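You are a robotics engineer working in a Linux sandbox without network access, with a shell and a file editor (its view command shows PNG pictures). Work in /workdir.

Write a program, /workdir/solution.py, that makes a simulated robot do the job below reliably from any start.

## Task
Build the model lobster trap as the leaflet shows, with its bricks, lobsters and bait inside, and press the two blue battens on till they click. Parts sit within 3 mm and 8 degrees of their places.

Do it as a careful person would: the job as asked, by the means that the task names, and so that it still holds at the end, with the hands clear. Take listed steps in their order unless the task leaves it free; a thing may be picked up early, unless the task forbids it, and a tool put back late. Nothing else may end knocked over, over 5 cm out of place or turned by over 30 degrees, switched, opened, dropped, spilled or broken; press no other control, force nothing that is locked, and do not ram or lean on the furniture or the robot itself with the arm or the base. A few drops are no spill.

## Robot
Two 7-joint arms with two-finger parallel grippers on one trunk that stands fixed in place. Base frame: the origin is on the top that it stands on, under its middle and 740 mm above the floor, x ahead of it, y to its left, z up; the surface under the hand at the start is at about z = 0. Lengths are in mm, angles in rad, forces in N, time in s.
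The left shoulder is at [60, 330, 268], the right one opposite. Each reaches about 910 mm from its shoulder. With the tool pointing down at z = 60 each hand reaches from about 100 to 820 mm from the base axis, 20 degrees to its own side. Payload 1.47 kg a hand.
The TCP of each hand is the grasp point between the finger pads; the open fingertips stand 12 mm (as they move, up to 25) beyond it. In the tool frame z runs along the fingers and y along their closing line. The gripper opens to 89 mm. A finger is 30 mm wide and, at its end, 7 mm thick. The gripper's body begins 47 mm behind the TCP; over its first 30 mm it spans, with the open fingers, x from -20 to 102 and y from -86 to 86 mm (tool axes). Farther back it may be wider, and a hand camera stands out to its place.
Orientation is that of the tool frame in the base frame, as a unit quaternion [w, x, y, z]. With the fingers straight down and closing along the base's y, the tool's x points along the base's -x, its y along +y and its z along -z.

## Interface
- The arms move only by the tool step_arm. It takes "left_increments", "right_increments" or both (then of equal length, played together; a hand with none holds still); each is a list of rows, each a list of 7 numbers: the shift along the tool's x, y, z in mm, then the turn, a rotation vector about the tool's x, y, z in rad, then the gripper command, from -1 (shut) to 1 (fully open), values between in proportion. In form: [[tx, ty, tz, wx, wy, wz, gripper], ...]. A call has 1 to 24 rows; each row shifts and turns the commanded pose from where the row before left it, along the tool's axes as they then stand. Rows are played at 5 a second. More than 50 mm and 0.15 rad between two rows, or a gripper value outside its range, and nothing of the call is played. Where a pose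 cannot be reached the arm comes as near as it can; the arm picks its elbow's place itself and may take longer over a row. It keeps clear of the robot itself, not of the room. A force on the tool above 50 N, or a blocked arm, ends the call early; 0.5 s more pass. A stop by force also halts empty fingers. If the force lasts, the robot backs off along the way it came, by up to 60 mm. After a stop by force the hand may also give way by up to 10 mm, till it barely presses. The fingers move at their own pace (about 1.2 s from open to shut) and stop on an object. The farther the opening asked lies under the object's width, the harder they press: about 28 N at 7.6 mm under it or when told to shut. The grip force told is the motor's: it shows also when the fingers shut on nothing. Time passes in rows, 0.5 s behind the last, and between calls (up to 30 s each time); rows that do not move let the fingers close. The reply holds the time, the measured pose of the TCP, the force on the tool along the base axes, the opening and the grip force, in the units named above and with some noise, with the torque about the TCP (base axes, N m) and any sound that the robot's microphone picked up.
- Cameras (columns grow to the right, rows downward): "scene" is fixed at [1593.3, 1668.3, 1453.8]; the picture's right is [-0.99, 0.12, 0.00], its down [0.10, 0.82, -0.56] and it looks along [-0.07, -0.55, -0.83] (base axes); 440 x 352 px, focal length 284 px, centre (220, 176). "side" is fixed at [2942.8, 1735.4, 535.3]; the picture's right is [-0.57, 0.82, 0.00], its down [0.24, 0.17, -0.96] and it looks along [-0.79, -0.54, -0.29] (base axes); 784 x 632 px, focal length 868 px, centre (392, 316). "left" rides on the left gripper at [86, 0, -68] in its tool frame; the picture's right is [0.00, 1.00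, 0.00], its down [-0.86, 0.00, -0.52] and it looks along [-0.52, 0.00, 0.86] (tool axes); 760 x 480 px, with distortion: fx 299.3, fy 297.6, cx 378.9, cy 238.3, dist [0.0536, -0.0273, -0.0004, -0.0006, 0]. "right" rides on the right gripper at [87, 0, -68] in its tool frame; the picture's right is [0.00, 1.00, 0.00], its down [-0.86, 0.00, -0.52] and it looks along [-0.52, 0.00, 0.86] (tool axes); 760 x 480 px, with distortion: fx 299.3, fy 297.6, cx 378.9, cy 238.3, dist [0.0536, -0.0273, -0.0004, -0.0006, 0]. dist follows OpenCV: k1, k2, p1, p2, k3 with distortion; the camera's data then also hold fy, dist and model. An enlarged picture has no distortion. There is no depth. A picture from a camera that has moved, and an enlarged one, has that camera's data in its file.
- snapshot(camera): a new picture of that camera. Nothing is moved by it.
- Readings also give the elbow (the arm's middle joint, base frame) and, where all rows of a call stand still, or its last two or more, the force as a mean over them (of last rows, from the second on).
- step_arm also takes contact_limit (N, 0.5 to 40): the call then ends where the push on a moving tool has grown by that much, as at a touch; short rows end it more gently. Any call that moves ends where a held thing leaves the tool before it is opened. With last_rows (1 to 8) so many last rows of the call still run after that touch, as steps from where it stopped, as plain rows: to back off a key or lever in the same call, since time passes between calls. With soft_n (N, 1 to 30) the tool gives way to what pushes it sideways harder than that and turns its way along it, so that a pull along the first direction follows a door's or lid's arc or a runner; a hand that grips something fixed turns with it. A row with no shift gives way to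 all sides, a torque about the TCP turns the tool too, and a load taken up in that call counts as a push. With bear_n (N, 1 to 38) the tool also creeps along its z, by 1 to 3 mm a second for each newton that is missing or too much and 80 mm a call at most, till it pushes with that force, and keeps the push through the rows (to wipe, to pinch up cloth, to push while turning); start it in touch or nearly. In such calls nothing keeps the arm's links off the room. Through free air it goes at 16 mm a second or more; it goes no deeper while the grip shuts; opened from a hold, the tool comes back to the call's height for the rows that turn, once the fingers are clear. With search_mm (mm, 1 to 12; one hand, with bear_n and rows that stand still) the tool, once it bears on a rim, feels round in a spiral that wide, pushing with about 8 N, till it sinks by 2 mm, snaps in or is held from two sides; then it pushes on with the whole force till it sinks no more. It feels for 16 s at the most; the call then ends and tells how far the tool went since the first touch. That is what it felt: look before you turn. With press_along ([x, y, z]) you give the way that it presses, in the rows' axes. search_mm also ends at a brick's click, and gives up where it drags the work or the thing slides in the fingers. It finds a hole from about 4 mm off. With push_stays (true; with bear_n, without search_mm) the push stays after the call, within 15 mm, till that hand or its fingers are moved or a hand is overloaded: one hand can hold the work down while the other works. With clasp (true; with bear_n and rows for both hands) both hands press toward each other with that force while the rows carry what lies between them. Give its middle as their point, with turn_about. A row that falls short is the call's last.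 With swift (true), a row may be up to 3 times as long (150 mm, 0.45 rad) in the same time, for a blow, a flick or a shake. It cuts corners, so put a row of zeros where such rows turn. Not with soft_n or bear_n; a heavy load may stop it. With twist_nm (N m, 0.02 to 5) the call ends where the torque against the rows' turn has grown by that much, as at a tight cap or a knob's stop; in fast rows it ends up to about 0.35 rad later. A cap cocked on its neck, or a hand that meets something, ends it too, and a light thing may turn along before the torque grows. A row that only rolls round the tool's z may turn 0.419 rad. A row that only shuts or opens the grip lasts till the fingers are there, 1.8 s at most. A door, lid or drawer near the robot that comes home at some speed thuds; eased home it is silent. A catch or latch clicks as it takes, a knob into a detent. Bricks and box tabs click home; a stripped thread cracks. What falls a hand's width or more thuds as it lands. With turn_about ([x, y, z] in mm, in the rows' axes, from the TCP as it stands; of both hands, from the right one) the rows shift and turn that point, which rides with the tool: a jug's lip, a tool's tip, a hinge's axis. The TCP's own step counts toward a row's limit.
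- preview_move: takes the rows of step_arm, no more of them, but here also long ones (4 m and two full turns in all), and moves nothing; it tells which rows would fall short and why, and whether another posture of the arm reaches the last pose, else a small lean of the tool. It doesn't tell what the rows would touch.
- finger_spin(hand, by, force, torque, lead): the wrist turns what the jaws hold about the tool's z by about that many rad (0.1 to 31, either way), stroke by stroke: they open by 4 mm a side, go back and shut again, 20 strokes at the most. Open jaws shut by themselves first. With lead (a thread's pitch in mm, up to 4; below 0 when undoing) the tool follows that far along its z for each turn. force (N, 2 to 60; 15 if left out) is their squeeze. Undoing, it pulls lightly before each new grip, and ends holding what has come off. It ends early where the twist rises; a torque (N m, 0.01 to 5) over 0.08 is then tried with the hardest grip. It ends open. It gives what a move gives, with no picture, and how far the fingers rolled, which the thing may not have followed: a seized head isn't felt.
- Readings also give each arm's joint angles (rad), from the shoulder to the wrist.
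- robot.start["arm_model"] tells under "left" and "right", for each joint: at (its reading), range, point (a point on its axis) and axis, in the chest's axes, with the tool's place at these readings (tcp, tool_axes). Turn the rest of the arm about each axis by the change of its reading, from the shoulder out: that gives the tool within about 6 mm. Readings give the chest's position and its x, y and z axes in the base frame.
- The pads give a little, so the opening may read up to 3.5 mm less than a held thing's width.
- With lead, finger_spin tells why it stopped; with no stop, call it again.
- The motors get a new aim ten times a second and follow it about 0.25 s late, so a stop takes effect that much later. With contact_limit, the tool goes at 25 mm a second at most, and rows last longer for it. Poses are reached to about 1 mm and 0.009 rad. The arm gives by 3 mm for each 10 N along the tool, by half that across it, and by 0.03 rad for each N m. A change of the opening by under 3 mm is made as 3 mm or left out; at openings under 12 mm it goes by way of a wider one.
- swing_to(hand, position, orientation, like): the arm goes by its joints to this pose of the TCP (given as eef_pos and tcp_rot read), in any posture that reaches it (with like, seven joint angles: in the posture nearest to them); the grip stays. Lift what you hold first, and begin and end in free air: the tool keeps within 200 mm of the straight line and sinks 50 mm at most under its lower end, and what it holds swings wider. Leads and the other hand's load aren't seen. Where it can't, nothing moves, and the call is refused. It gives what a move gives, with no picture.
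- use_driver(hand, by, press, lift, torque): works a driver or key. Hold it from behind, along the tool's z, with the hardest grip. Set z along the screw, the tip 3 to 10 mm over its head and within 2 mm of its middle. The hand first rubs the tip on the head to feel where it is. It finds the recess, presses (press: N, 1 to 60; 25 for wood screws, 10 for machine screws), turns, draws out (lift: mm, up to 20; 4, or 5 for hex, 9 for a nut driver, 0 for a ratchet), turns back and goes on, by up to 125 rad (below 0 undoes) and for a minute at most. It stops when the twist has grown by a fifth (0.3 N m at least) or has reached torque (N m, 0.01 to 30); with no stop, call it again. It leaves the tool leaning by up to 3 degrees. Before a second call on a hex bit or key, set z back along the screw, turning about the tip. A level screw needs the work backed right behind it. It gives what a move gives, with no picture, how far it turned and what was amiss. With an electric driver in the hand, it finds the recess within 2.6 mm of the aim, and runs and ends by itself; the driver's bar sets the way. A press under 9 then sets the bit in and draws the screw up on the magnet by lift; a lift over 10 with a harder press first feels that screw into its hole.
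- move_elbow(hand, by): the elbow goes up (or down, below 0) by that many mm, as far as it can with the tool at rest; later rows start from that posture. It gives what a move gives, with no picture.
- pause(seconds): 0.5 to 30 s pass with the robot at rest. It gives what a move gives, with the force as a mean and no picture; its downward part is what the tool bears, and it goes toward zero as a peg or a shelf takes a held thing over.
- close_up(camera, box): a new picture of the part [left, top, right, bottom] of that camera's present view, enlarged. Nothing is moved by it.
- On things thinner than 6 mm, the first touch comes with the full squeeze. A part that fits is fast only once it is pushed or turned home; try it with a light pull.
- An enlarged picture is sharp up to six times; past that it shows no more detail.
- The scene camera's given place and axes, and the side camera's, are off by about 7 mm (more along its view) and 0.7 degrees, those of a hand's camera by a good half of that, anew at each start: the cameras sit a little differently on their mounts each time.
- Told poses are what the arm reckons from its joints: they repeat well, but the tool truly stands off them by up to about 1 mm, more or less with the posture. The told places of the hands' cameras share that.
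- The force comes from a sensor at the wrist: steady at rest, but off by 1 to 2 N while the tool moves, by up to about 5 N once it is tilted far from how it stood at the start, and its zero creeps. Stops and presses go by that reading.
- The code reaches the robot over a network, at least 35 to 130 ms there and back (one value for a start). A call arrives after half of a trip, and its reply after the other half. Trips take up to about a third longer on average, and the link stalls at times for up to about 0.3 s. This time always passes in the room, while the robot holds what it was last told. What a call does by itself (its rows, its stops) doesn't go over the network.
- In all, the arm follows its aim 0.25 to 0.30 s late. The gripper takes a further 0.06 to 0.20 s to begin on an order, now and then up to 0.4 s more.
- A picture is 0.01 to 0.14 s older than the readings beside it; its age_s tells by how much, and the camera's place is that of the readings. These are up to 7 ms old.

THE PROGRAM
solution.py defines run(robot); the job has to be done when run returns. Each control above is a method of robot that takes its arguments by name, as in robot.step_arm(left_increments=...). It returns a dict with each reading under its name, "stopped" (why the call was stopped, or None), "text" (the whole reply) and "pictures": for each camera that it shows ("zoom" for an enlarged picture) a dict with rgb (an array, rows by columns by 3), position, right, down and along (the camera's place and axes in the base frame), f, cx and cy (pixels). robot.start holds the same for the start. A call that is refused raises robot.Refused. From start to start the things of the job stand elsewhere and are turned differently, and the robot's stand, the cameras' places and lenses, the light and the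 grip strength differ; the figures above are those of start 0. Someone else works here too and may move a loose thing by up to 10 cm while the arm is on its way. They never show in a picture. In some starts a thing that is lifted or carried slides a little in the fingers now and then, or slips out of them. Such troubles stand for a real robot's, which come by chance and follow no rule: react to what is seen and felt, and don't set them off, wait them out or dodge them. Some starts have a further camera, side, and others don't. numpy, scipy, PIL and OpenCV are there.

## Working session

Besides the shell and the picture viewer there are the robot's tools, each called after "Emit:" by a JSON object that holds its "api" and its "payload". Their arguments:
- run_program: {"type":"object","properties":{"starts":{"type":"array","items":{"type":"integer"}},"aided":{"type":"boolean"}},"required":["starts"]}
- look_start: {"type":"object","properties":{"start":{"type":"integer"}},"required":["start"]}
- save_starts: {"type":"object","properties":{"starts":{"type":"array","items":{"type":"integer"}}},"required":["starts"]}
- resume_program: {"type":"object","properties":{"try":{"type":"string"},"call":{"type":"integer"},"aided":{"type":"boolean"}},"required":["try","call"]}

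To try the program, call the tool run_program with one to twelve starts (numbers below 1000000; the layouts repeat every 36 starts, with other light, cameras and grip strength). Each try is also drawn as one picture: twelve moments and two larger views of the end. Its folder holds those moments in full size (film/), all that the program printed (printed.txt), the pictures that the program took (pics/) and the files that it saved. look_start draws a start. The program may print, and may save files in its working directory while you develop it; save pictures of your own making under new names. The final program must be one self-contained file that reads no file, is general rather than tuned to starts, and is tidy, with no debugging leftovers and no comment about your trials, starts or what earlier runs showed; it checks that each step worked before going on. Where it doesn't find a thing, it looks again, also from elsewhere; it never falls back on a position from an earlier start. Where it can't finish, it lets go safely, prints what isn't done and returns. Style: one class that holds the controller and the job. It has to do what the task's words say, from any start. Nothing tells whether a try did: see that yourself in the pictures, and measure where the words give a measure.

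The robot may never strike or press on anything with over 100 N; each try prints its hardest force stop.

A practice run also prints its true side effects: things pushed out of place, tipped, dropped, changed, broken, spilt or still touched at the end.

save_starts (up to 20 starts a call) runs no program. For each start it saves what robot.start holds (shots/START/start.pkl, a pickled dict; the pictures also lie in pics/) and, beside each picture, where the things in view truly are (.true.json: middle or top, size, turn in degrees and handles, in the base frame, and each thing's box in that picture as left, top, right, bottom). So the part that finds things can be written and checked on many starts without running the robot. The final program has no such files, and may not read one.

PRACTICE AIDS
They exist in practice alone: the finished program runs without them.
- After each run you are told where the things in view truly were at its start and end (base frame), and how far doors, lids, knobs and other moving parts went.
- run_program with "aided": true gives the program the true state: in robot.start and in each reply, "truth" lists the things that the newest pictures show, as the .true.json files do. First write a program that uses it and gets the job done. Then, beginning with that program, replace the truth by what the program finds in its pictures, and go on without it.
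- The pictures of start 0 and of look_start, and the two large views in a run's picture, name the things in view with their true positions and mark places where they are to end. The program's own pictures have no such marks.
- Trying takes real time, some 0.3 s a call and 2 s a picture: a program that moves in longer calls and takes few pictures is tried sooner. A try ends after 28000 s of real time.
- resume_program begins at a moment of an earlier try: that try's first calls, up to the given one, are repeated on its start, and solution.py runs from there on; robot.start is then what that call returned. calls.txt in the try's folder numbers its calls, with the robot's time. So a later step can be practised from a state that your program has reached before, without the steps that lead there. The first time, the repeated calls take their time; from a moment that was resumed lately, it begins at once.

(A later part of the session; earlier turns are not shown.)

Emit:
{"api": "run_program", "payload": {"starts": [435,419,471,455,400,401], "aided": true}}

```text
start 435: the program ran to its end; ended at 1236 s after 586 calls; force stops 0; side effects: none; picture: runs/059_start435/film.png
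truly, at the start (base frame, mm): trap floor middle [441.0, -24.0, 23.0], turned 143.0 degrees; side panel middle [620.0, -270.0, 52.0], turned 132.0 degrees; side panel middle [583.0, -304.0, 52.0], turned 132.0 degrees; top lath middle [765.0, -139.0, 30.0], turned 132.0 degrees; top lath middle [731.0, -170.0, 30.0], turned 132.0 degrees; top lath middle [697.0, -201.0, 30.0], turned 132.0 degrees; top lath middle [663.0, -232.0, 30.0], turned 132.0 degrees; end frame middle [262.0, 71.0, 61.0], turned 135.0 degrees; end frame middle [198.0, 134.0, 61.0], turned 135.0 degrees; net frame middle [230.0, 102.0, 53.0], turned 135.0 degrees; ballast brick middle [413.0, 315.0, 12.0], turned -46.0 degrees; toy lobster middle [385.0, 230.0, 21.0], turned 135.0 degrees; ballast brick middle [286.0, 223.0, 27.0], turned 135.0 degrees; toy lobster middle [307.0, 308.0, 21.0], turned 135.0 degrees; bait bead middle [240.0, 276.0, 32.0], turned 135.0 degrees; model buoy middle [205.0, 311.0, 53.0], turned 135.0 degrees
truly, at the end (base frame, mm): trap floor middle [442.0, -24.0, 23.0], turned 143.0 degrees; side panel middle [394.0, -88.0, 55.0], turned 143.0 degrees; side panel middle [490.0, 39.0, 55.0], turned 143.0 degrees; top lath middle [410.0, -68.0, 107.0], turned 143.0 degrees; top lath middle [431.0, -38.0, 107.0], turned -37.0 degrees; top lath middle [453.0, -9.0, 107.0], turned -37.0 degrees; top lath middle [474.0, 19.0, 107.0], turned 143.0 degrees; end frame middle [534.0, -94.0, 64.0], turned 143.0 degrees; end frame middle [350.0, 45.0, 64.0], turned 143.0 degrees; net frame middle [442.0, -24.0, 56.0], turned 143.0 degrees; ballast brick middle [456.0, -101.0, 15.0], turned 143.0 degrees; toy lobster middle [419.0, 38.0, 19.0], turned 143.0 degrees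; ballast brick middle [520.0, -17.0, 15.0], turned -37.0 degrees; toy lobster middle [376.0, -19.0, 19.0], turned 143.0 degrees; bait bead middle [488.0, -59.0, 20.0], turned -119.0 degrees; model buoy middle [442.0, -25.0, 138.0], turned -121.0 degrees

start 419: the program ran to its end; ended at 1591 s after 649 calls; force stops 0; side effects: none; picture: runs/059_start419/film.png
truly, at the start (base frame, mm): trap floor middle [461.0, 7.0, 23.0], turned -129.0 degrees; side panel middle [614.0, -276.0, 52.0], turned 142.0 degrees; side panel middle [583.0, -315.0, 52.0], turned 142.0 degrees; top lath middle [733.0, -120.0, 30.0], turned 142.0 degrees; top lath middle [705.0, -157.0, 30.0], turned 142.0 degrees; top lath middle [677.0, -193.0, 30.0], turned 142.0 degrees; top lath middle [649.0, -230.0, 30.0], turned 142.0 degrees; end frame middle [262.0, 71.0, 61.0], turned 135.0 degrees; end frame middle [198.0, 134.0, 61.0], turned 135.0 degrees; net frame middle [230.0, 102.0, 53.0], turned 135.0 degrees; ballast brick middle [359.0, 127.0, 27.0], turned 125.0 degrees; toy lobster middle [385.0, 230.0, 21.0], turned 135.0 degrees; ballast brick middle [286.0, 223.0, 27.0], turned 135.0 degrees; toy lobster middle [307.0, 308.0, 21.0], turned 135.0 degrees; bait bead middle [240.0, 276.0, 32.0], turned 135.0 degrees; model buoy middle [205.0, 311.0, 53.0], turned 135.0 degrees
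truly, at the end (base frame, mm): trap floor middle [462.0, 7.0, 23.0], turned -129.0 degrees; side panel middle [524.0, -43.0, 55.0], turned 51.0 degrees; side panel middle [400.0, 58.0, 55.0], turned 51.0 degrees; top lath middle [504.0, -27.0, 107.0], turned 51.0 degrees; top lath middle [476.0, -4.0, 107.0], turned -129.0 degrees; top lath middle [448.0, 19.0, 107.0], turned -129.0 degrees; top lath middle [421.0, 41.0, 107.0], turned -129.0 degrees; end frame middle [534.0, 96.0, 64.0], turned -129.0 degrees; end frame middle [389.0, -82.0, 64.0], turned 51.0 degrees; net frame middle [462.0, 7.0, 56.0], turned 51.0 degrees; ballast brick middle [457.0, 85.0, 15.0], turned 51.0 degrees; toy lobster middle [398.0, -13.0, 19.0], turned -130.0 degrees; ballast brick middle [539.0, 18.0, 15.0], turned 51.0 degrees; toy lobster middle [455.0, -59.0, 19.0], turned -129.0 degrees; bait bead middle [499.0, 52.0, 20.0], turned -163.0 degrees; model buoy middle [462.0, 7.0, 138.0], turned 135.0 degrees

start 471: the program ran to its end; ended at 1079 s after 514 calls; force stops 0; side effects: none; picture: runs/059_start471/film.png
truly, at the start (base frame, mm): trap floor middle [441.0, -24.0, 23.0], turned 143.0 degrees; side panel middle [620.0, -270.0, 52.0], turned 132.0 degrees; side panel middle [583.0, -304.0, 52.0], turned 132.0 degrees; top lath middle [765.0, -139.0, 30.0], turned 132.0 degrees; top lath middle [731.0, -170.0, 30.0], turned 132.0 degrees; top lath middle [697.0, -201.0, 30.0], turned 132.0 degrees; top lath middle [663.0, -232.0, 30.0], turned 132.0 degrees; end frame middle [262.0, 71.0, 61.0], turned 135.0 degrees; end frame middle [198.0, 134.0, 61.0], turned 135.0 degrees; net frame middle [230.0, 102.0, 53.0], turned 135.0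 degrees; ballast brick middle [413.0, 315.0, 12.0], turned -46.0 degrees; toy lobster middle [385.0, 230.0, 21.0], turned 135.0 degrees; ballast brick middle [286.0, 223.0, 27.0], turned 135.0 degrees; toy lobster middle [307.0, 308.0, 21.0], turned 135.0 degrees; bait bead middle [240.0, 276.0, 32.0], turned 135.0 degrees; model buoy middle [205.0, 311.0, 53.0], turned 135.0 degrees
truly, at the end (base frame, mm): trap floor middle [443.0, -25.0, 23.0], turned 143.0 degrees; side panel middle [394.0, -89.0, 55.0], turned 143.0 degrees; side panel middle [491.0, 39.0, 55.0], turned 143.0 degrees; top lath middle [411.0, -68.0, 107.0], turned 143.0 degrees; top lath middle [433.0, -39.0, 107.0], turned 143.0 degrees; top lath middle [454.0, -11.0, 107.0], turned 143.0 degrees; top lath middle [476.0, 18.0, 107.0], turned -37.0 degrees; end frame middle [535.0, -95.0, 64.0], turned 143.0 degrees; end frame middle [351.0, 44.0, 64.0], turned 143.0 degrees; net frame middle [443.0, -25.0, 56.0], turned 143.0 degrees; ballast brick middle [456.0, -103.0, 15.0], turned 143.0 degrees; toy lobster middle [420.0, 37.0, 19.0], turned 143.0 degrees; ballast brick middle [521.0, -17.0, 15.0], turned 143.0 degrees; toy lobster middle [377.0, -20.0, 19.0], turned 142.0 degrees; bait bead middle [489.0, -60.0, 20.0], turned -120.0 degrees; model buoy middle [443.0, -25.0, 138.0], turned -130.0 degrees

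start 455: the program ran to its end; ended at 973 s after 483 calls; force stops 0; side effects: none; picture: runs/059_start455/film.png
truly, at the start (base frame, mm): trap floor middle [461.0, 7.0, 23.0], turned -129.0 degrees; side panel middle [614.0, -276.0, 52.0], turned 142.0 degrees; side panel middle [583.0, -315.0, 52.0], turned 142.0 degrees; top lath middle [733.0, -120.0, 30.0], turned 142.0 degrees; top lath middle [705.0, -157.0, 30.0], turned 142.0 degrees; top lath middle [677.0, -193.0, 30.0], turned 142.0 degrees; top lath middle [649.0, -230.0, 30.0], turned 142.0 degrees; end frame middle [262.0, 71.0, 61.0], turned 135.0 degrees; end frame middle [198.0, 134.0, 61.0], turned 135.0 degrees; net frame middle [230.0, 102.0, 53.0], turned 135.0 degrees; ballast brick middle [359.0, 127.0, 27.0], turned 125.0 degrees; toy lobster middle [385.0, 230.0, 21.0], turned 135.0 degrees; ballast brick middle [286.0, 223.0, 27.0], turned 135.0 degrees; toy lobster middle [307.0, 308.0, 21.0], turned 135.0 degrees; bait bead middle [240.0, 276.0, 32.0], turned 135.0 degrees; model buoy middle [205.0, 311.0, 53.0], turned 135.0 degrees
truly, at the end (base frame, mm): trap floor middle [461.0, 6.0, 23.0], turned -129.0 degrees; side panel middle [523.0, -44.0, 55.0], turned 51.0 degrees; side panel middle [400.0, 57.0, 55.0], turned 51.0 degrees; top lath middle [504.0, -27.0, 107.0], turned 51.0 degrees; top lath middle [476.0, -4.0, 107.0], turned -129.0 degrees; top lath middle [448.0, 18.0, 107.0], turned -129.0 degrees; top lath middle [420.0, 40.0, 107.0], turned -129.0 degrees; end frame middle [534.0, 96.0, 64.0], turned -129.0 degrees; end frame middle [389.0, -83.0, 64.0], turned 51.0 degrees; net frame middle [462.0, 6.0, 56.0], turned -130.0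 degrees; ballast brick middle [456.0, 84.0, 15.0], turned 50.0 degrees; toy lobster middle [398.0, -15.0, 19.0], turned -129.0 degrees; ballast brick middle [539.0, 17.0, 15.0], turned 51.0 degrees; toy lobster middle [454.0, -60.0, 19.0], turned -129.0 degrees; bait bead middle [497.0, 51.0, 20.0], turned 29.0 degrees; model buoy middle [462.0, 6.0, 138.0], turned -176.0 degrees

start 400: the program ran to its end; ended at 1030 s after 523 calls; force stops 0; side effects: none; picture: runs/059_start400/film.png
truly, at the start (base frame, mm): trap floor middle [511.0, 76.0, 23.0], turned 95.0 degrees; side panel middle [448.0, -253.0, 52.0], turned 90.0 degrees; side panel middle [398.0, -253.0, 52.0], turned 90.0 degrees; top lath middle [644.0, -253.0, 30.0], turned 90.0 degrees; top lath middle [598.0, -253.0, 30.0], turned 90.0 degrees; top lath middle [552.0, -253.0, 30.0], turned 90.0 degrees; top lath middle [506.0, -253.0, 30.0], turned 90.0 degrees; end frame middle [435.0, 265.0, 61.0], turned 90.0 degrees; end frame middle [435.0, 355.0, 61.0], turned 90.0 degrees; net frame middle [435.0, 310.0, 53.0], turned 90.0 degrees; ballast brick middle [560.0, 270.0, 27.0], turned 90.0 degrees; toy lobster middle [635.0, 290.0, 21.0], turned 90.0 degrees; ballast brick middle [560.0, 355.0, 27.0], turned 90.0 degrees; toy lobster middle [635.0, 400.0, 21.0], turned 90.0 degrees; bait bead middle [561.0, 414.0, 32.0], turned -80.0 degrees; model buoy middle [619.0, 574.0, 15.0], turned -1.0 degrees
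truly, at the end (base frame, mm): trap floor middle [512.0, 75.0, 23.0], turned 95.0 degrees; side panel middle [592.0, 82.0, 55.0], turned -85.0 degrees; side panel middle [433.0, 68.0, 55.0], turned 95.0 degrees; top lath middle [459.0, 71.0, 107.0], turned 95.0 degrees; top lath middle [567.0, 79.0, 107.0], turned 95.0 degrees; top lath middle [495.0, 74.0, 107.0], turned 95.0 degrees; top lath middle [530.0, 77.0, 107.0], turned 95.0 degrees; end frame middle [503.0, 190.0, 64.0], turned 95.0 degrees; end frame middle [522.0, -39.0, 64.0], turned -85.0 degrees; net frame middle [513.0, 75.0, 56.0], turned -85.0 degrees; ballast brick middle [465.0, 13.0, 15.0], turned 95.0 degrees; toy lobster middle [472.0, 128.0, 19.0], turned 95.0 degrees; ballast brick middle [570.0, 22.0, 15.0], turned 95.0 degrees; toy lobster middle [543.0, 134.0, 19.0], turned 95.0 degrees; bait bead middle [517.0, 17.0, 20.0], turned 117.0 degrees; model buoy middle [513.0, 76.0, 138.0], turned 33.0 degrees

start 401: the program ran to its end; ended at 971 s after 491 calls; force stops 0; side effects: none; picture: runs/059_start401/film.png
truly, at the start (base frame, mm): trap floor middle [525.0, 27.0, 23.0], turned 87.0 degrees; side panel middle [436.0, -267.0, 52.0], turned 88.0 degrees; side panel middle [386.0, -266.0, 52.0], turned 88.0 degrees; top lath middle [632.0, -273.0, 30.0], turned 88.0 degrees; top lath middle [586.0, -272.0, 30.0], turned 88.0 degrees; top lath middle [540.0, -270.0, 30.0], turned 88.0 degrees; top lath middle [494.0, -269.0, 30.0], turned 88.0 degrees; end frame middle [435.0, 215.0, 61.0], turned 90.0 degrees; end frame middle [435.0, 305.0, 61.0], turned 90.0 degrees; net frame middle [435.0, 260.0, 53.0], turned 90.0 degrees; ballast brick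 middle [560.0, 220.0, 27.0], turned 90.0 degrees; toy lobster middle [635.0, 240.0, 21.0], turned 90.0 degrees; ballast brick middle [582.0, 309.0, 27.0], turned -96.0 degrees; toy lobster middle [635.0, 350.0, 21.0], turned 90.0 degrees; bait bead middle [552.0, 407.0, 32.0], turned -155.0 degrees; model buoy middle [599.0, 507.0, 15.0], turned -28.0 degrees
truly, at the end (base frame, mm): trap floor middle [524.0, 27.0, 23.0], turned 87.0 degrees; side panel middle [604.0, 23.0, 55.0], turned -93.0 degrees; side panel middle [445.0, 32.0, 55.0], turned 86.0 degrees; top lath middle [471.0, 31.0, 107.0], turned -93.0 degrees; top lath middle [506.0, 28.0, 107.0], turned -93.0 degrees; top lath middle [578.0, 24.0, 107.0], turned -93.0 degrees; top lath middle [543.0, 26.0, 107.0], turned -93.0 degrees; end frame middle [531.0, 142.0, 64.0], turned 87.0 degrees; end frame middle [517.0, -88.0, 64.0], turned -94.0 degrees; net frame middle [525.0, 27.0, 56.0], turned 86.0 degrees; ballast brick middle [468.0, -27.0, 15.0], turned 87.0 degrees; toy lobster middle [564.0, 81.0, 19.0], turned 86.0 degrees; ballast brick middle [574.0, -33.0, 15.0], turned -94.0 degrees; toy lobster middle [492.0, 85.0, 19.0], turned 86.0 degrees; bait bead middle [521.0, -30.0, 20.0], turned -177.0 degrees; model buoy middle [525.0, 27.0, 138.0], turned 84.0 degrees
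```

```bash
cd /workdir && cat bs.sh keep.sh; bash bs.sh 059
```

```text
for r in runs/$1_*; do echo -n "${r#*start}:" $(grep -c "DONE" $r/log.txt) d$(grep -c "FORCED DROP" $r/log.txt) s$(grep -c "slipped" $r/log.txt) l$(grep -o "leant on something, up to [0-9]*" $r/log.txt | awk '{printf "%s,",$6}') "| "; done; echo
#!/bin/bash
# keeps copies of the runs' pictures
cd /workdir; mkdir -p keep; for d in runs/*_start*; do n=$(basename $d); [ -f $d/fits.pkl ] && [ ! -d keep/$n ] && ls $d/pics/*_zoom.png >/dev/null 2>&1 && mkdir keep/$n && cp $d/pics/*_zoom.png keep/$n/; done; du -sh keep
400: 17 d0 s2 l | 401: 17 d0 s0 l | 419: 17 d0 s0 l | 435: 17 d0 s1 l | 455: 17 d0 s0 l | 471: 17 d0 s0 l | 
```

```bash
cd /workdir && for r in runs/059_*; do echo "== $r"; grep -n "SETBACK\|out of reach\|leant" $r/log.txt | cut -c1-220; echo snaps $(grep -c "heard: snap" $r/log.txt); done
```

```text
== runs/059_start400
167:90 238 69 444   SETBACK something is in the way of the lobster
300:170 397 80 701    SETBACK the brick slipped out of the fingers
728:414 830 121 1345     SETBACK the buoy slipped out of the fingers
snaps 2
== runs/059_start401
snaps 2
== runs/059_start419
607:289 810 428 1468    > step r 12  [197.6 133.4 202.7] e [-1.4  0.6 38.3] F [ 0.6 -0.4 -0.9] g 16.0 q3 0.13 q7 0.50 L67 right hand out of reach, approached as far as the arm can: row 10 (row 10: the arm would meet the 
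609:291 814 428 1474    > step r 8  [233.2 116.3 226.6] e [-0.2 -0.4 14.6] F [ 0.6 -0.4 -0.8] g 16.0 q3 0.10 q7 0.41 L69 right hand out of reach, approached as far as the arm can: row 5 (row 5: the arm would meet the oth
611:292 814 428 1475   > step r 16  [233.2 116.5 226.5] e [-245.9  -55.6   14.5] F [ 0.6 -0.4 -0.9] g 16.0 q3 0.10 q7 0.41 L69 right hand out of reach, approached as far as the arm can: row 1 (row 1: the arm would meet t
612:292 814 428 1475   SETBACK there is no free way for the arm
615:294 816 428 1478   > step r 5  [233.2 116.5 226.5] e [ 0.1  0.  14.7] F [ 0.6 -0.4 -1. ] g 16.0 q3 0.10 q7 0.41 L69 right hand out of reach, approached as far as the arm can: row 2 (row 2: the arm would meet the othe
990:512 1231 493 2178   SETBACK the batten isn't to be seen in the hand
1023:531 1270 496 2240   SETBACK the batten or the trap has moved
1051:547 1307 498 2301   SETBACK the batten isn't to be seen in the hand
1101:576 1401 535 2443    SETBACK the batten isn't where it was
1126:589 1454 572 2530    SETBACK the batten isn't where it was
snaps 2
== runs/059_start435
245:137 335 72 575    SETBACK the brick isn't where it was
287:157 390 86 651      SETBACK swing_to was refused: it found no way there; nothing moved
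459:263 608 107 958    SETBACK the side panel slipped out of the fingers
snaps 2
== runs/059_start455
435:250 533 95 904    > step r 12  [197.8 135.4 217.3] e [ 0.3 -0.1 23.8] F [ 0.  -0.5 -0.9] g 16.0 q3 0.76 q7 0.55 L55 right hand out of reach, approached as far as the arm can: row 10 (row 10: the arm would meet the ot
snaps 2
== runs/059_start471
snaps 2
```

```bash
cd /workdir && sed -n 585,640p runs/059_start419/log.txt | cut -c1-260; echo ......; sed -n 420,450p runs/059_start455/log.txt | cut -c1-260
```

```text
276 785 427 1436   release
277 786 427 1438    > step l 1  [532.8  97.6 106.5] e [-1.1 -0.1  0.5] F [ 0.3 -0.4 -0.5] g 20.7 q3 -0.42 q7 -0.36 L368 
278 789 427 1440    > step l 9  [532.9  97.5 165.5] e [-1.  -0.  -0.4] F [-0.1 -0.7 -0.5] g 20.7 q3 -0.43 q7 -0.32 L393 
278 789 427 1440  confirm left  [-115.    0.   20.]
280 789 427 1442   #229 trap [102] sh 0.82 ti 0.96 n 940 d [-0.33  0.41 -0.4 ] deg [ 0.03 -0.03 -0.03]
280 789 427 1442   #230 trap [101] sh 0.79 ti 0.95 n 963 d [ 0.35 -0.44  0.64] deg [0.13 0.13 0.02]
280 789 427 1442   #231 end frame [101, 102] sh 0.87 ti 1.00 n 1027 d [-0.18  0.08  0.36] deg [ 0.22 -0.05  0.14]
280 789 427 1442  DONE end frame
280 789 427 1442  STATE 280 rss 548
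280 789 427 1442  search end frame
280 789 427 1442  fetch end frame [115.   0.  20.]
280 789 428 1443   plan right 0.57 16 26 [197.66 134.64  60.56] z [-0.  0. -1.] to [389.01 -81.71  63.  ] z [ 0. -0. -1.] True
280 789 428 1443   pick   True
281 796 428 1449    > step r 24  [198.  135.5 151.5] e [ 0.9 -0.7  1.1] F [ 0.8 -0.3 -0.4] g 25.8 q3 0.11 q7 0.51 L64 
281 796 428 1449    watch left end frame [389.01 -81.71  20.  ] [-0.    0.   88.99]
282 801 428 1454     > step l 16  [516.8  25.2 214.5] e [-0.3  0.2  0.1] F [ 0.4 -1.  -0.5] g 88.7 q3 -0.53 q7 0.94 L393 
283 801 428 1455    #232 end frame [103] sh 0.91 ti 1.00 n 308 d [ 0.54  0.27 -0.15] deg [-0.02 -0.01 -0.05]
284 802 428 1456    > step r 1 8 [198.6 134.7 150.2] e [0.1 0.1 0.1] F [ 0.7 -0.2 -0.3] g 25.8 q3 0.11 q7 0.50 L64 
285 802 428 1457    #233 end frame [104] sh 0.87 ti 0.99 n 308 d [-0.05 -0.06 -0.13] deg [-0.01 -0.    0.02]
286 803 428 1458    > step r 2 8 [198.5 135.3 144.1] e [ 0.6 -0.3  0.1] F [ 0.7 -0.2 -0.4] g 25.8 q3 0.11 q7 0.51 L63 
287 806 428 1460    > step r 11 8 [197.8 134.5 106.3] e [-0.5 -0.1 -0. ] F [ 0.8  0.  -0.2] g 25.8 q3 0.11 q7 0.51 L60 
288 807 428 1464    > step r 1  [197.9 134.5 106.5] e [-0.4 -0.1 -0.2] F [ 0.7 -0.4  0.4] g 16.0 q3 0.11 q7 0.51 L60 
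289 810 428 1468    > step r 12  [197.6 133.4 202.7] e [-1.4  0.6 38.3] F [ 0.6 -0.4 -0.9] g 16.0 q3 0.13 q7 0.50 L67 right hand out of reach, approached as far as the arm can: row 10 (row 10: the arm would meet the other arm; short by 25.0 mm and 0.0 rad)
290 812 428 1471    > step r 8 5 [233.5 117.  202.3] e [ 0.5 -0.7  0.4] F [ 0.5 -0.1 -1. ] g 16.0 q3 0.10 q7 0.41 L68 
291 814 428 1474    > step r 8  [233.2 116.3 226.6] e [-0.2 -0.4 14.6] F [ 0.6 -0.4 -0.8] g 16.0 q3 0.10 q7 0.41 L69 right hand out of reach, approached as far as the arm can: row 5 (row 5: the arm would meet the other arm; short by 3.0 mm and 0.0 rad)
291 814 428 1474  insert
292 814 428 1475   > step r 16  [233.2 116.5 226.5] e [-245.9  -55.6   14.5] F [ 0.6 -0.4 -0.9] g 16.0 q3 0.10 q7 0.41 L69 right hand out of reach, approached as far as the arm can: row 1 (row 1: the arm would meet the other arm; short by 15.0 mm and 0.0 rad)
292 814 428 1475   SETBACK there is no free way for the arm
292 814 428 1475  recover
293 816 428 1476   > step l 2  [516.8  25.2 214.5] e [0. 0. 0.] F [ 0.4 -0.9 -0.4] g 88.7 q3 -0.53 q7 0.94 L393 
294 816 428 1478   > step r 5  [233.2 116.5 226.5] e [ 0.1  0.  14.7] F [ 0.6 -0.4 -1. ] g 16.0 q3 0.10 q7 0.41 L69 right hand out of reach, approached as far as the arm can: row 2 (row 2: the arm would meet the other arm; short by 4.0 mm and 0.0 rad)
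294 816 428 1478   park left False 
294 816 428 1478    swing left [-20. 790. 490.]
295 819 428 1481     > step l 9  [517.3  24.5 345.9] e [0.  0.9 0.3] F [ 0.7 -0.6 -0.6] g 88.7 q3 -0.51 q7 1.06 L392 
296 820 428 1482     > step l 2  [517.2  24.5 345.7] e [0.  0.8 0.5] F [ 0.7 -0.5 -0.7] g 88.7 q3 -0.51 q7 1.06 L392 
297 824 428 1487     > swin l 0  [-20.8 789.3 490. ] e [  27.7 -932.2 -159.3] F [ 0.2 -0.7  0. ] g 88.7 q3 -0.11 q7 0.86 L445 
298 826 429 1490   > step r 6  [197.6 134.6 241.5] e [-0.1 -0.3 -0.3] F [ 0.6 -0.3 -0.9] g 16.0 q3 0.15 q7 0.50 L69 
298 826 429 1490   review [461.52   7.55  23.  ]
298 826 429 1490    inspect [461.52   7.55  20.  ] 200 3
298 826 429 1490     swing left [508.55  89.02 344.37] 0.0
299 828 429 1493      > step l 6  [-20.3 789.9 489.8] e [ 0.2 -0.2  0.2] F [ 0.3 -0.6 -0.3] g 88.7 q3 -0.11 q7 0.86 L445 
300 829 429 1495      > step l 2  [-20.3 789.9 489.8] e [ 0.2 -0.2  0.2] F [ 0.3 -0.5 -0.3] g 88.7 q3 -0.11 q7 0.86 L445 
301 832 429 1500      > swin l 0  [508.6  88.7 344. ] e [-808.7 -342.6  145.8] F [ 0.2 -0.6 -0.5] g 88.7 q3 0.11 q7 1.64 L400 
302 834 429 1503     > step l 8  [508.9  89.3 257.2] e [0.4 0.2 0.2] F [ 0.3 -0.5 -0.2] g 88.7 q3 0.11 q7 1.68 L399 
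304 837 429 1508     > step l 10  [550.   39.6 257.6] e [ 0.1  0.1 -0.3] F [ 0.4 -0.4 -0.5] g 88.7 q3 0.08 q7 1.00 L396 
306 840 429 1512     > step l 10  [550.1 -24.9 257.3] e [0.3 0.2 0. ] F [-0.2 -0.6 -0.5] g 88.7 q3 0.20 q7 0.36 L377 
307 840 429 1514    #234 trap [105, 106, 107] sh 0.80 ti 0.95 n 1414 d [-0.19  0.02  0.38] deg [ 0.06 -0.01  0.04]
307 840 429 1514    audit 
307 840 429 1514     #235 side panel [105, 106, 107] sh 0.84 ti 0.98 n 1702 d [0.2  0.33 0.33] deg [0.08 0.04 0.12]
307 840 430 1514     #236 side panel [105, 106, 107] sh 0.89 ti 0.95 n 1877 d [0.52 0.1  0.66] deg [ 0.08 -0.03 -0.11]
307 840 430 1514     #237 brick [105, 106, 107] sh 0.89 ti 1.00 n 260 d [-0.13  0.36  0.96] deg [ 2.45  1.59 -0.24]
307 840 430 1514     #238 lobster [105, 106, 107] sh 0.85 ti 1.00 n 704 d [-0.13  0.13  0.62] deg [ 1.13 -0.06 -0.21]
307 840 430 1514     #239 end frame [105, 106, 107] sh 0.75 ti 0.92 n 1332 d [-0.05 -0.27  0.7 ] deg [-0.02 -0.22  0.07]
307 840 430 1515     #240 brick [105, 106, 107] sh 0.62 ti 1.00 n 240 d [-0.06 -0.56  0.25] deg [-0.12  0.15  0.17]
307 840 430 1515     #241 bead [105, 106, 107] sh 0.82 ti 0.92 n 205 d [0.59 0.56 0.76] deg [-0.32  0.75  0.08]
307 840 430 1515     #242 lobster [105, 106, 107] sh 0.84 ti 0.99 n 690 d [ 0.61 -0.02  1.21] deg [ 1.31 -0.33 -0.15]
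......
241 512 94 880  DONE end frame
241 512 94 880  STATE 241 rss 321
241 512 94 880  search end frame
241 512 94 880  fetch end frame [115.   0.  20.]
241 512 94 880   plan right 0.57 16 26 [197.38 134.37  60.54] z [-0.  0. -1.] to [387.5  -82.36  63.  ] z [ 0. -0. -1.] True
241 512 95 880   pick   True
242 519 95 886    > step r 24  [198.5 133.8 153.1] e [ 0.4  0.9 -0.5] F [-0.1 -0.4 -0.2] g 26.3 q3 0.75 q7 0.61 L51 
242 519 95 886    watch left end frame [387.5  -82.36  20.  ] [-0.    0.   88.99]
243 524 95 890     > step l 16  [515.2  24.3 214.5] e [-0.6  0.4  0.2] F [0.2 0.2 0.9] g 88.8 q3 -0.35 q7 0.99 L395 
244 524 95 891    #150 end frame [82] sh 0.86 ti 1.00 n 308 d [ 0.34  0.9  -0.1 ] deg [ 0.    0.03 -0.1 ]
245 525 95 891    > step r 1 8 [197.7 135.2 150.2] e [-0.1 -0.3  0.2] F [ 0.1 -0.4  0.2] g 26.3 q3 0.75 q7 0.61 L50 
246 525 95 892    #151 end frame [83] sh 0.87 ti 1.00 n 310 d [-0.18 -0.13 -0.08] deg [ 0.02  0.02 -0.  ]
247 526 95 893    > step r 2 8 [197.5 134.9 144.3] e [-0.2 -0.2  0. ] F [ 0.  -0.4  0. ] g 26.3 q3 0.74 q7 0.62 L50 
248 529 95 896    > step r 11 8 [197.5 135.3 106.5] e [ 0.  -0.3 -0.1] F [-0.3 -0.5  0.1] g 26.3 q3 0.71 q7 0.68 L47 
249 530 95 899    > step r 1  [197.7 135.7 107.2] e [ 0.5 -0.5 -0.8] F [ 0.1 -0.7  0.3] g 16.0 q3 0.71 q7 0.69 L47 
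250 533 95 904    > step r 12  [197.8 135.4 217.3] e [ 0.3 -0.1 23.8] F [ 0.  -0.5 -0.9] g 16.0 q3 0.76 q7 0.55 L55 right hand out of reach, approached as far as the arm can: row 10 (row 10: the arm would meet the other arm; short by 10.0 mm and 0.0 rad)
251 535 95 907    > step r 9 5 [234.3 117.2 217.2] e [-0.4  1.   0.1] F [-0.1 -0.8 -0.6] g 16.0 q3 0.72 q7 0.45 L54 
252 537 95 910    > step r 6  [233.9 117.8 240.9] e [-0.2  0.3  0.3] F [ 0.  -0.3 -0.8] g 16.0 q3 0.72 q7 0.44 L55 
252 537 95 910  insert
253 541 95 915   > step r 16  [387.8 -82.9 240.5] e [0.6 0.2 0.5] F [-0.1 -0.6 -0.9] g 16.0 q3 0.46 q7 1.24 L55 
253 541 95 915   watch left end frame [387.5  -82.36  20.  ] [-0.    0.   88.99]
255 541 95 917   #152 trap [85] sh 0.81 ti 0.94 n 956 d [-0.45 -0.32  0.12] deg [ 0.02  0.1  -0.06]
255 541 96 918   #153 trap [84] sh 0.85 ti 0.94 n 975 d [1.33 1.62 0.13] deg [ 0.09  0.04 -0.03]
255 541 96 918   #154 end frame [84, 85] sh 0.75 ti 0.99 n 914 d [-0.14  0.39 -0.69] deg [-0.08  0.3   0.24]
255 541 96 918   #155 end frame [84, 85] sh 0.75 ti 0.99 n 914 d [-0.18  0.39 -0.74] deg [-0.08  0.34  0.24]
256 547 96 926   > step r 23 8 [388.7 -81.7 130.1] e [ 0.5 -0.1 -0.2] F [ 0.  -1.1 -0.4] g 16.0 q3 0.49 q7 1.31 L48 
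258 547 96 928   #156 trap [86, 87] sh 0.74 ti 0.92 n 1223 d [-0.1  -0.39 -0.3 ] deg [ 0.    0.04 -0.04]
258 547 96 928   #157 end frame [86, 87] sh 0.78 ti 0.99 n 941 d [-0.78 -0.01 -0.21] deg [-0.19  0.46  0.06]
258 547 96 928   #158 end frame [86, 87] sh 0.78 ti 0.99 n 942 d [-0.81 -0.02 -0.24] deg [-0.2   0.47  0.07]
258 547 96 928   lower [388.52 -81.97 109.89] False
259 548 96 930    > step r 3 8 [388.7 -81.4 125.2] e [-0.2 -0.6 -0.8] F [-0.1 -0.8 -0.3] g 16.0 q3 0.49 q7 1.31 L47 
```

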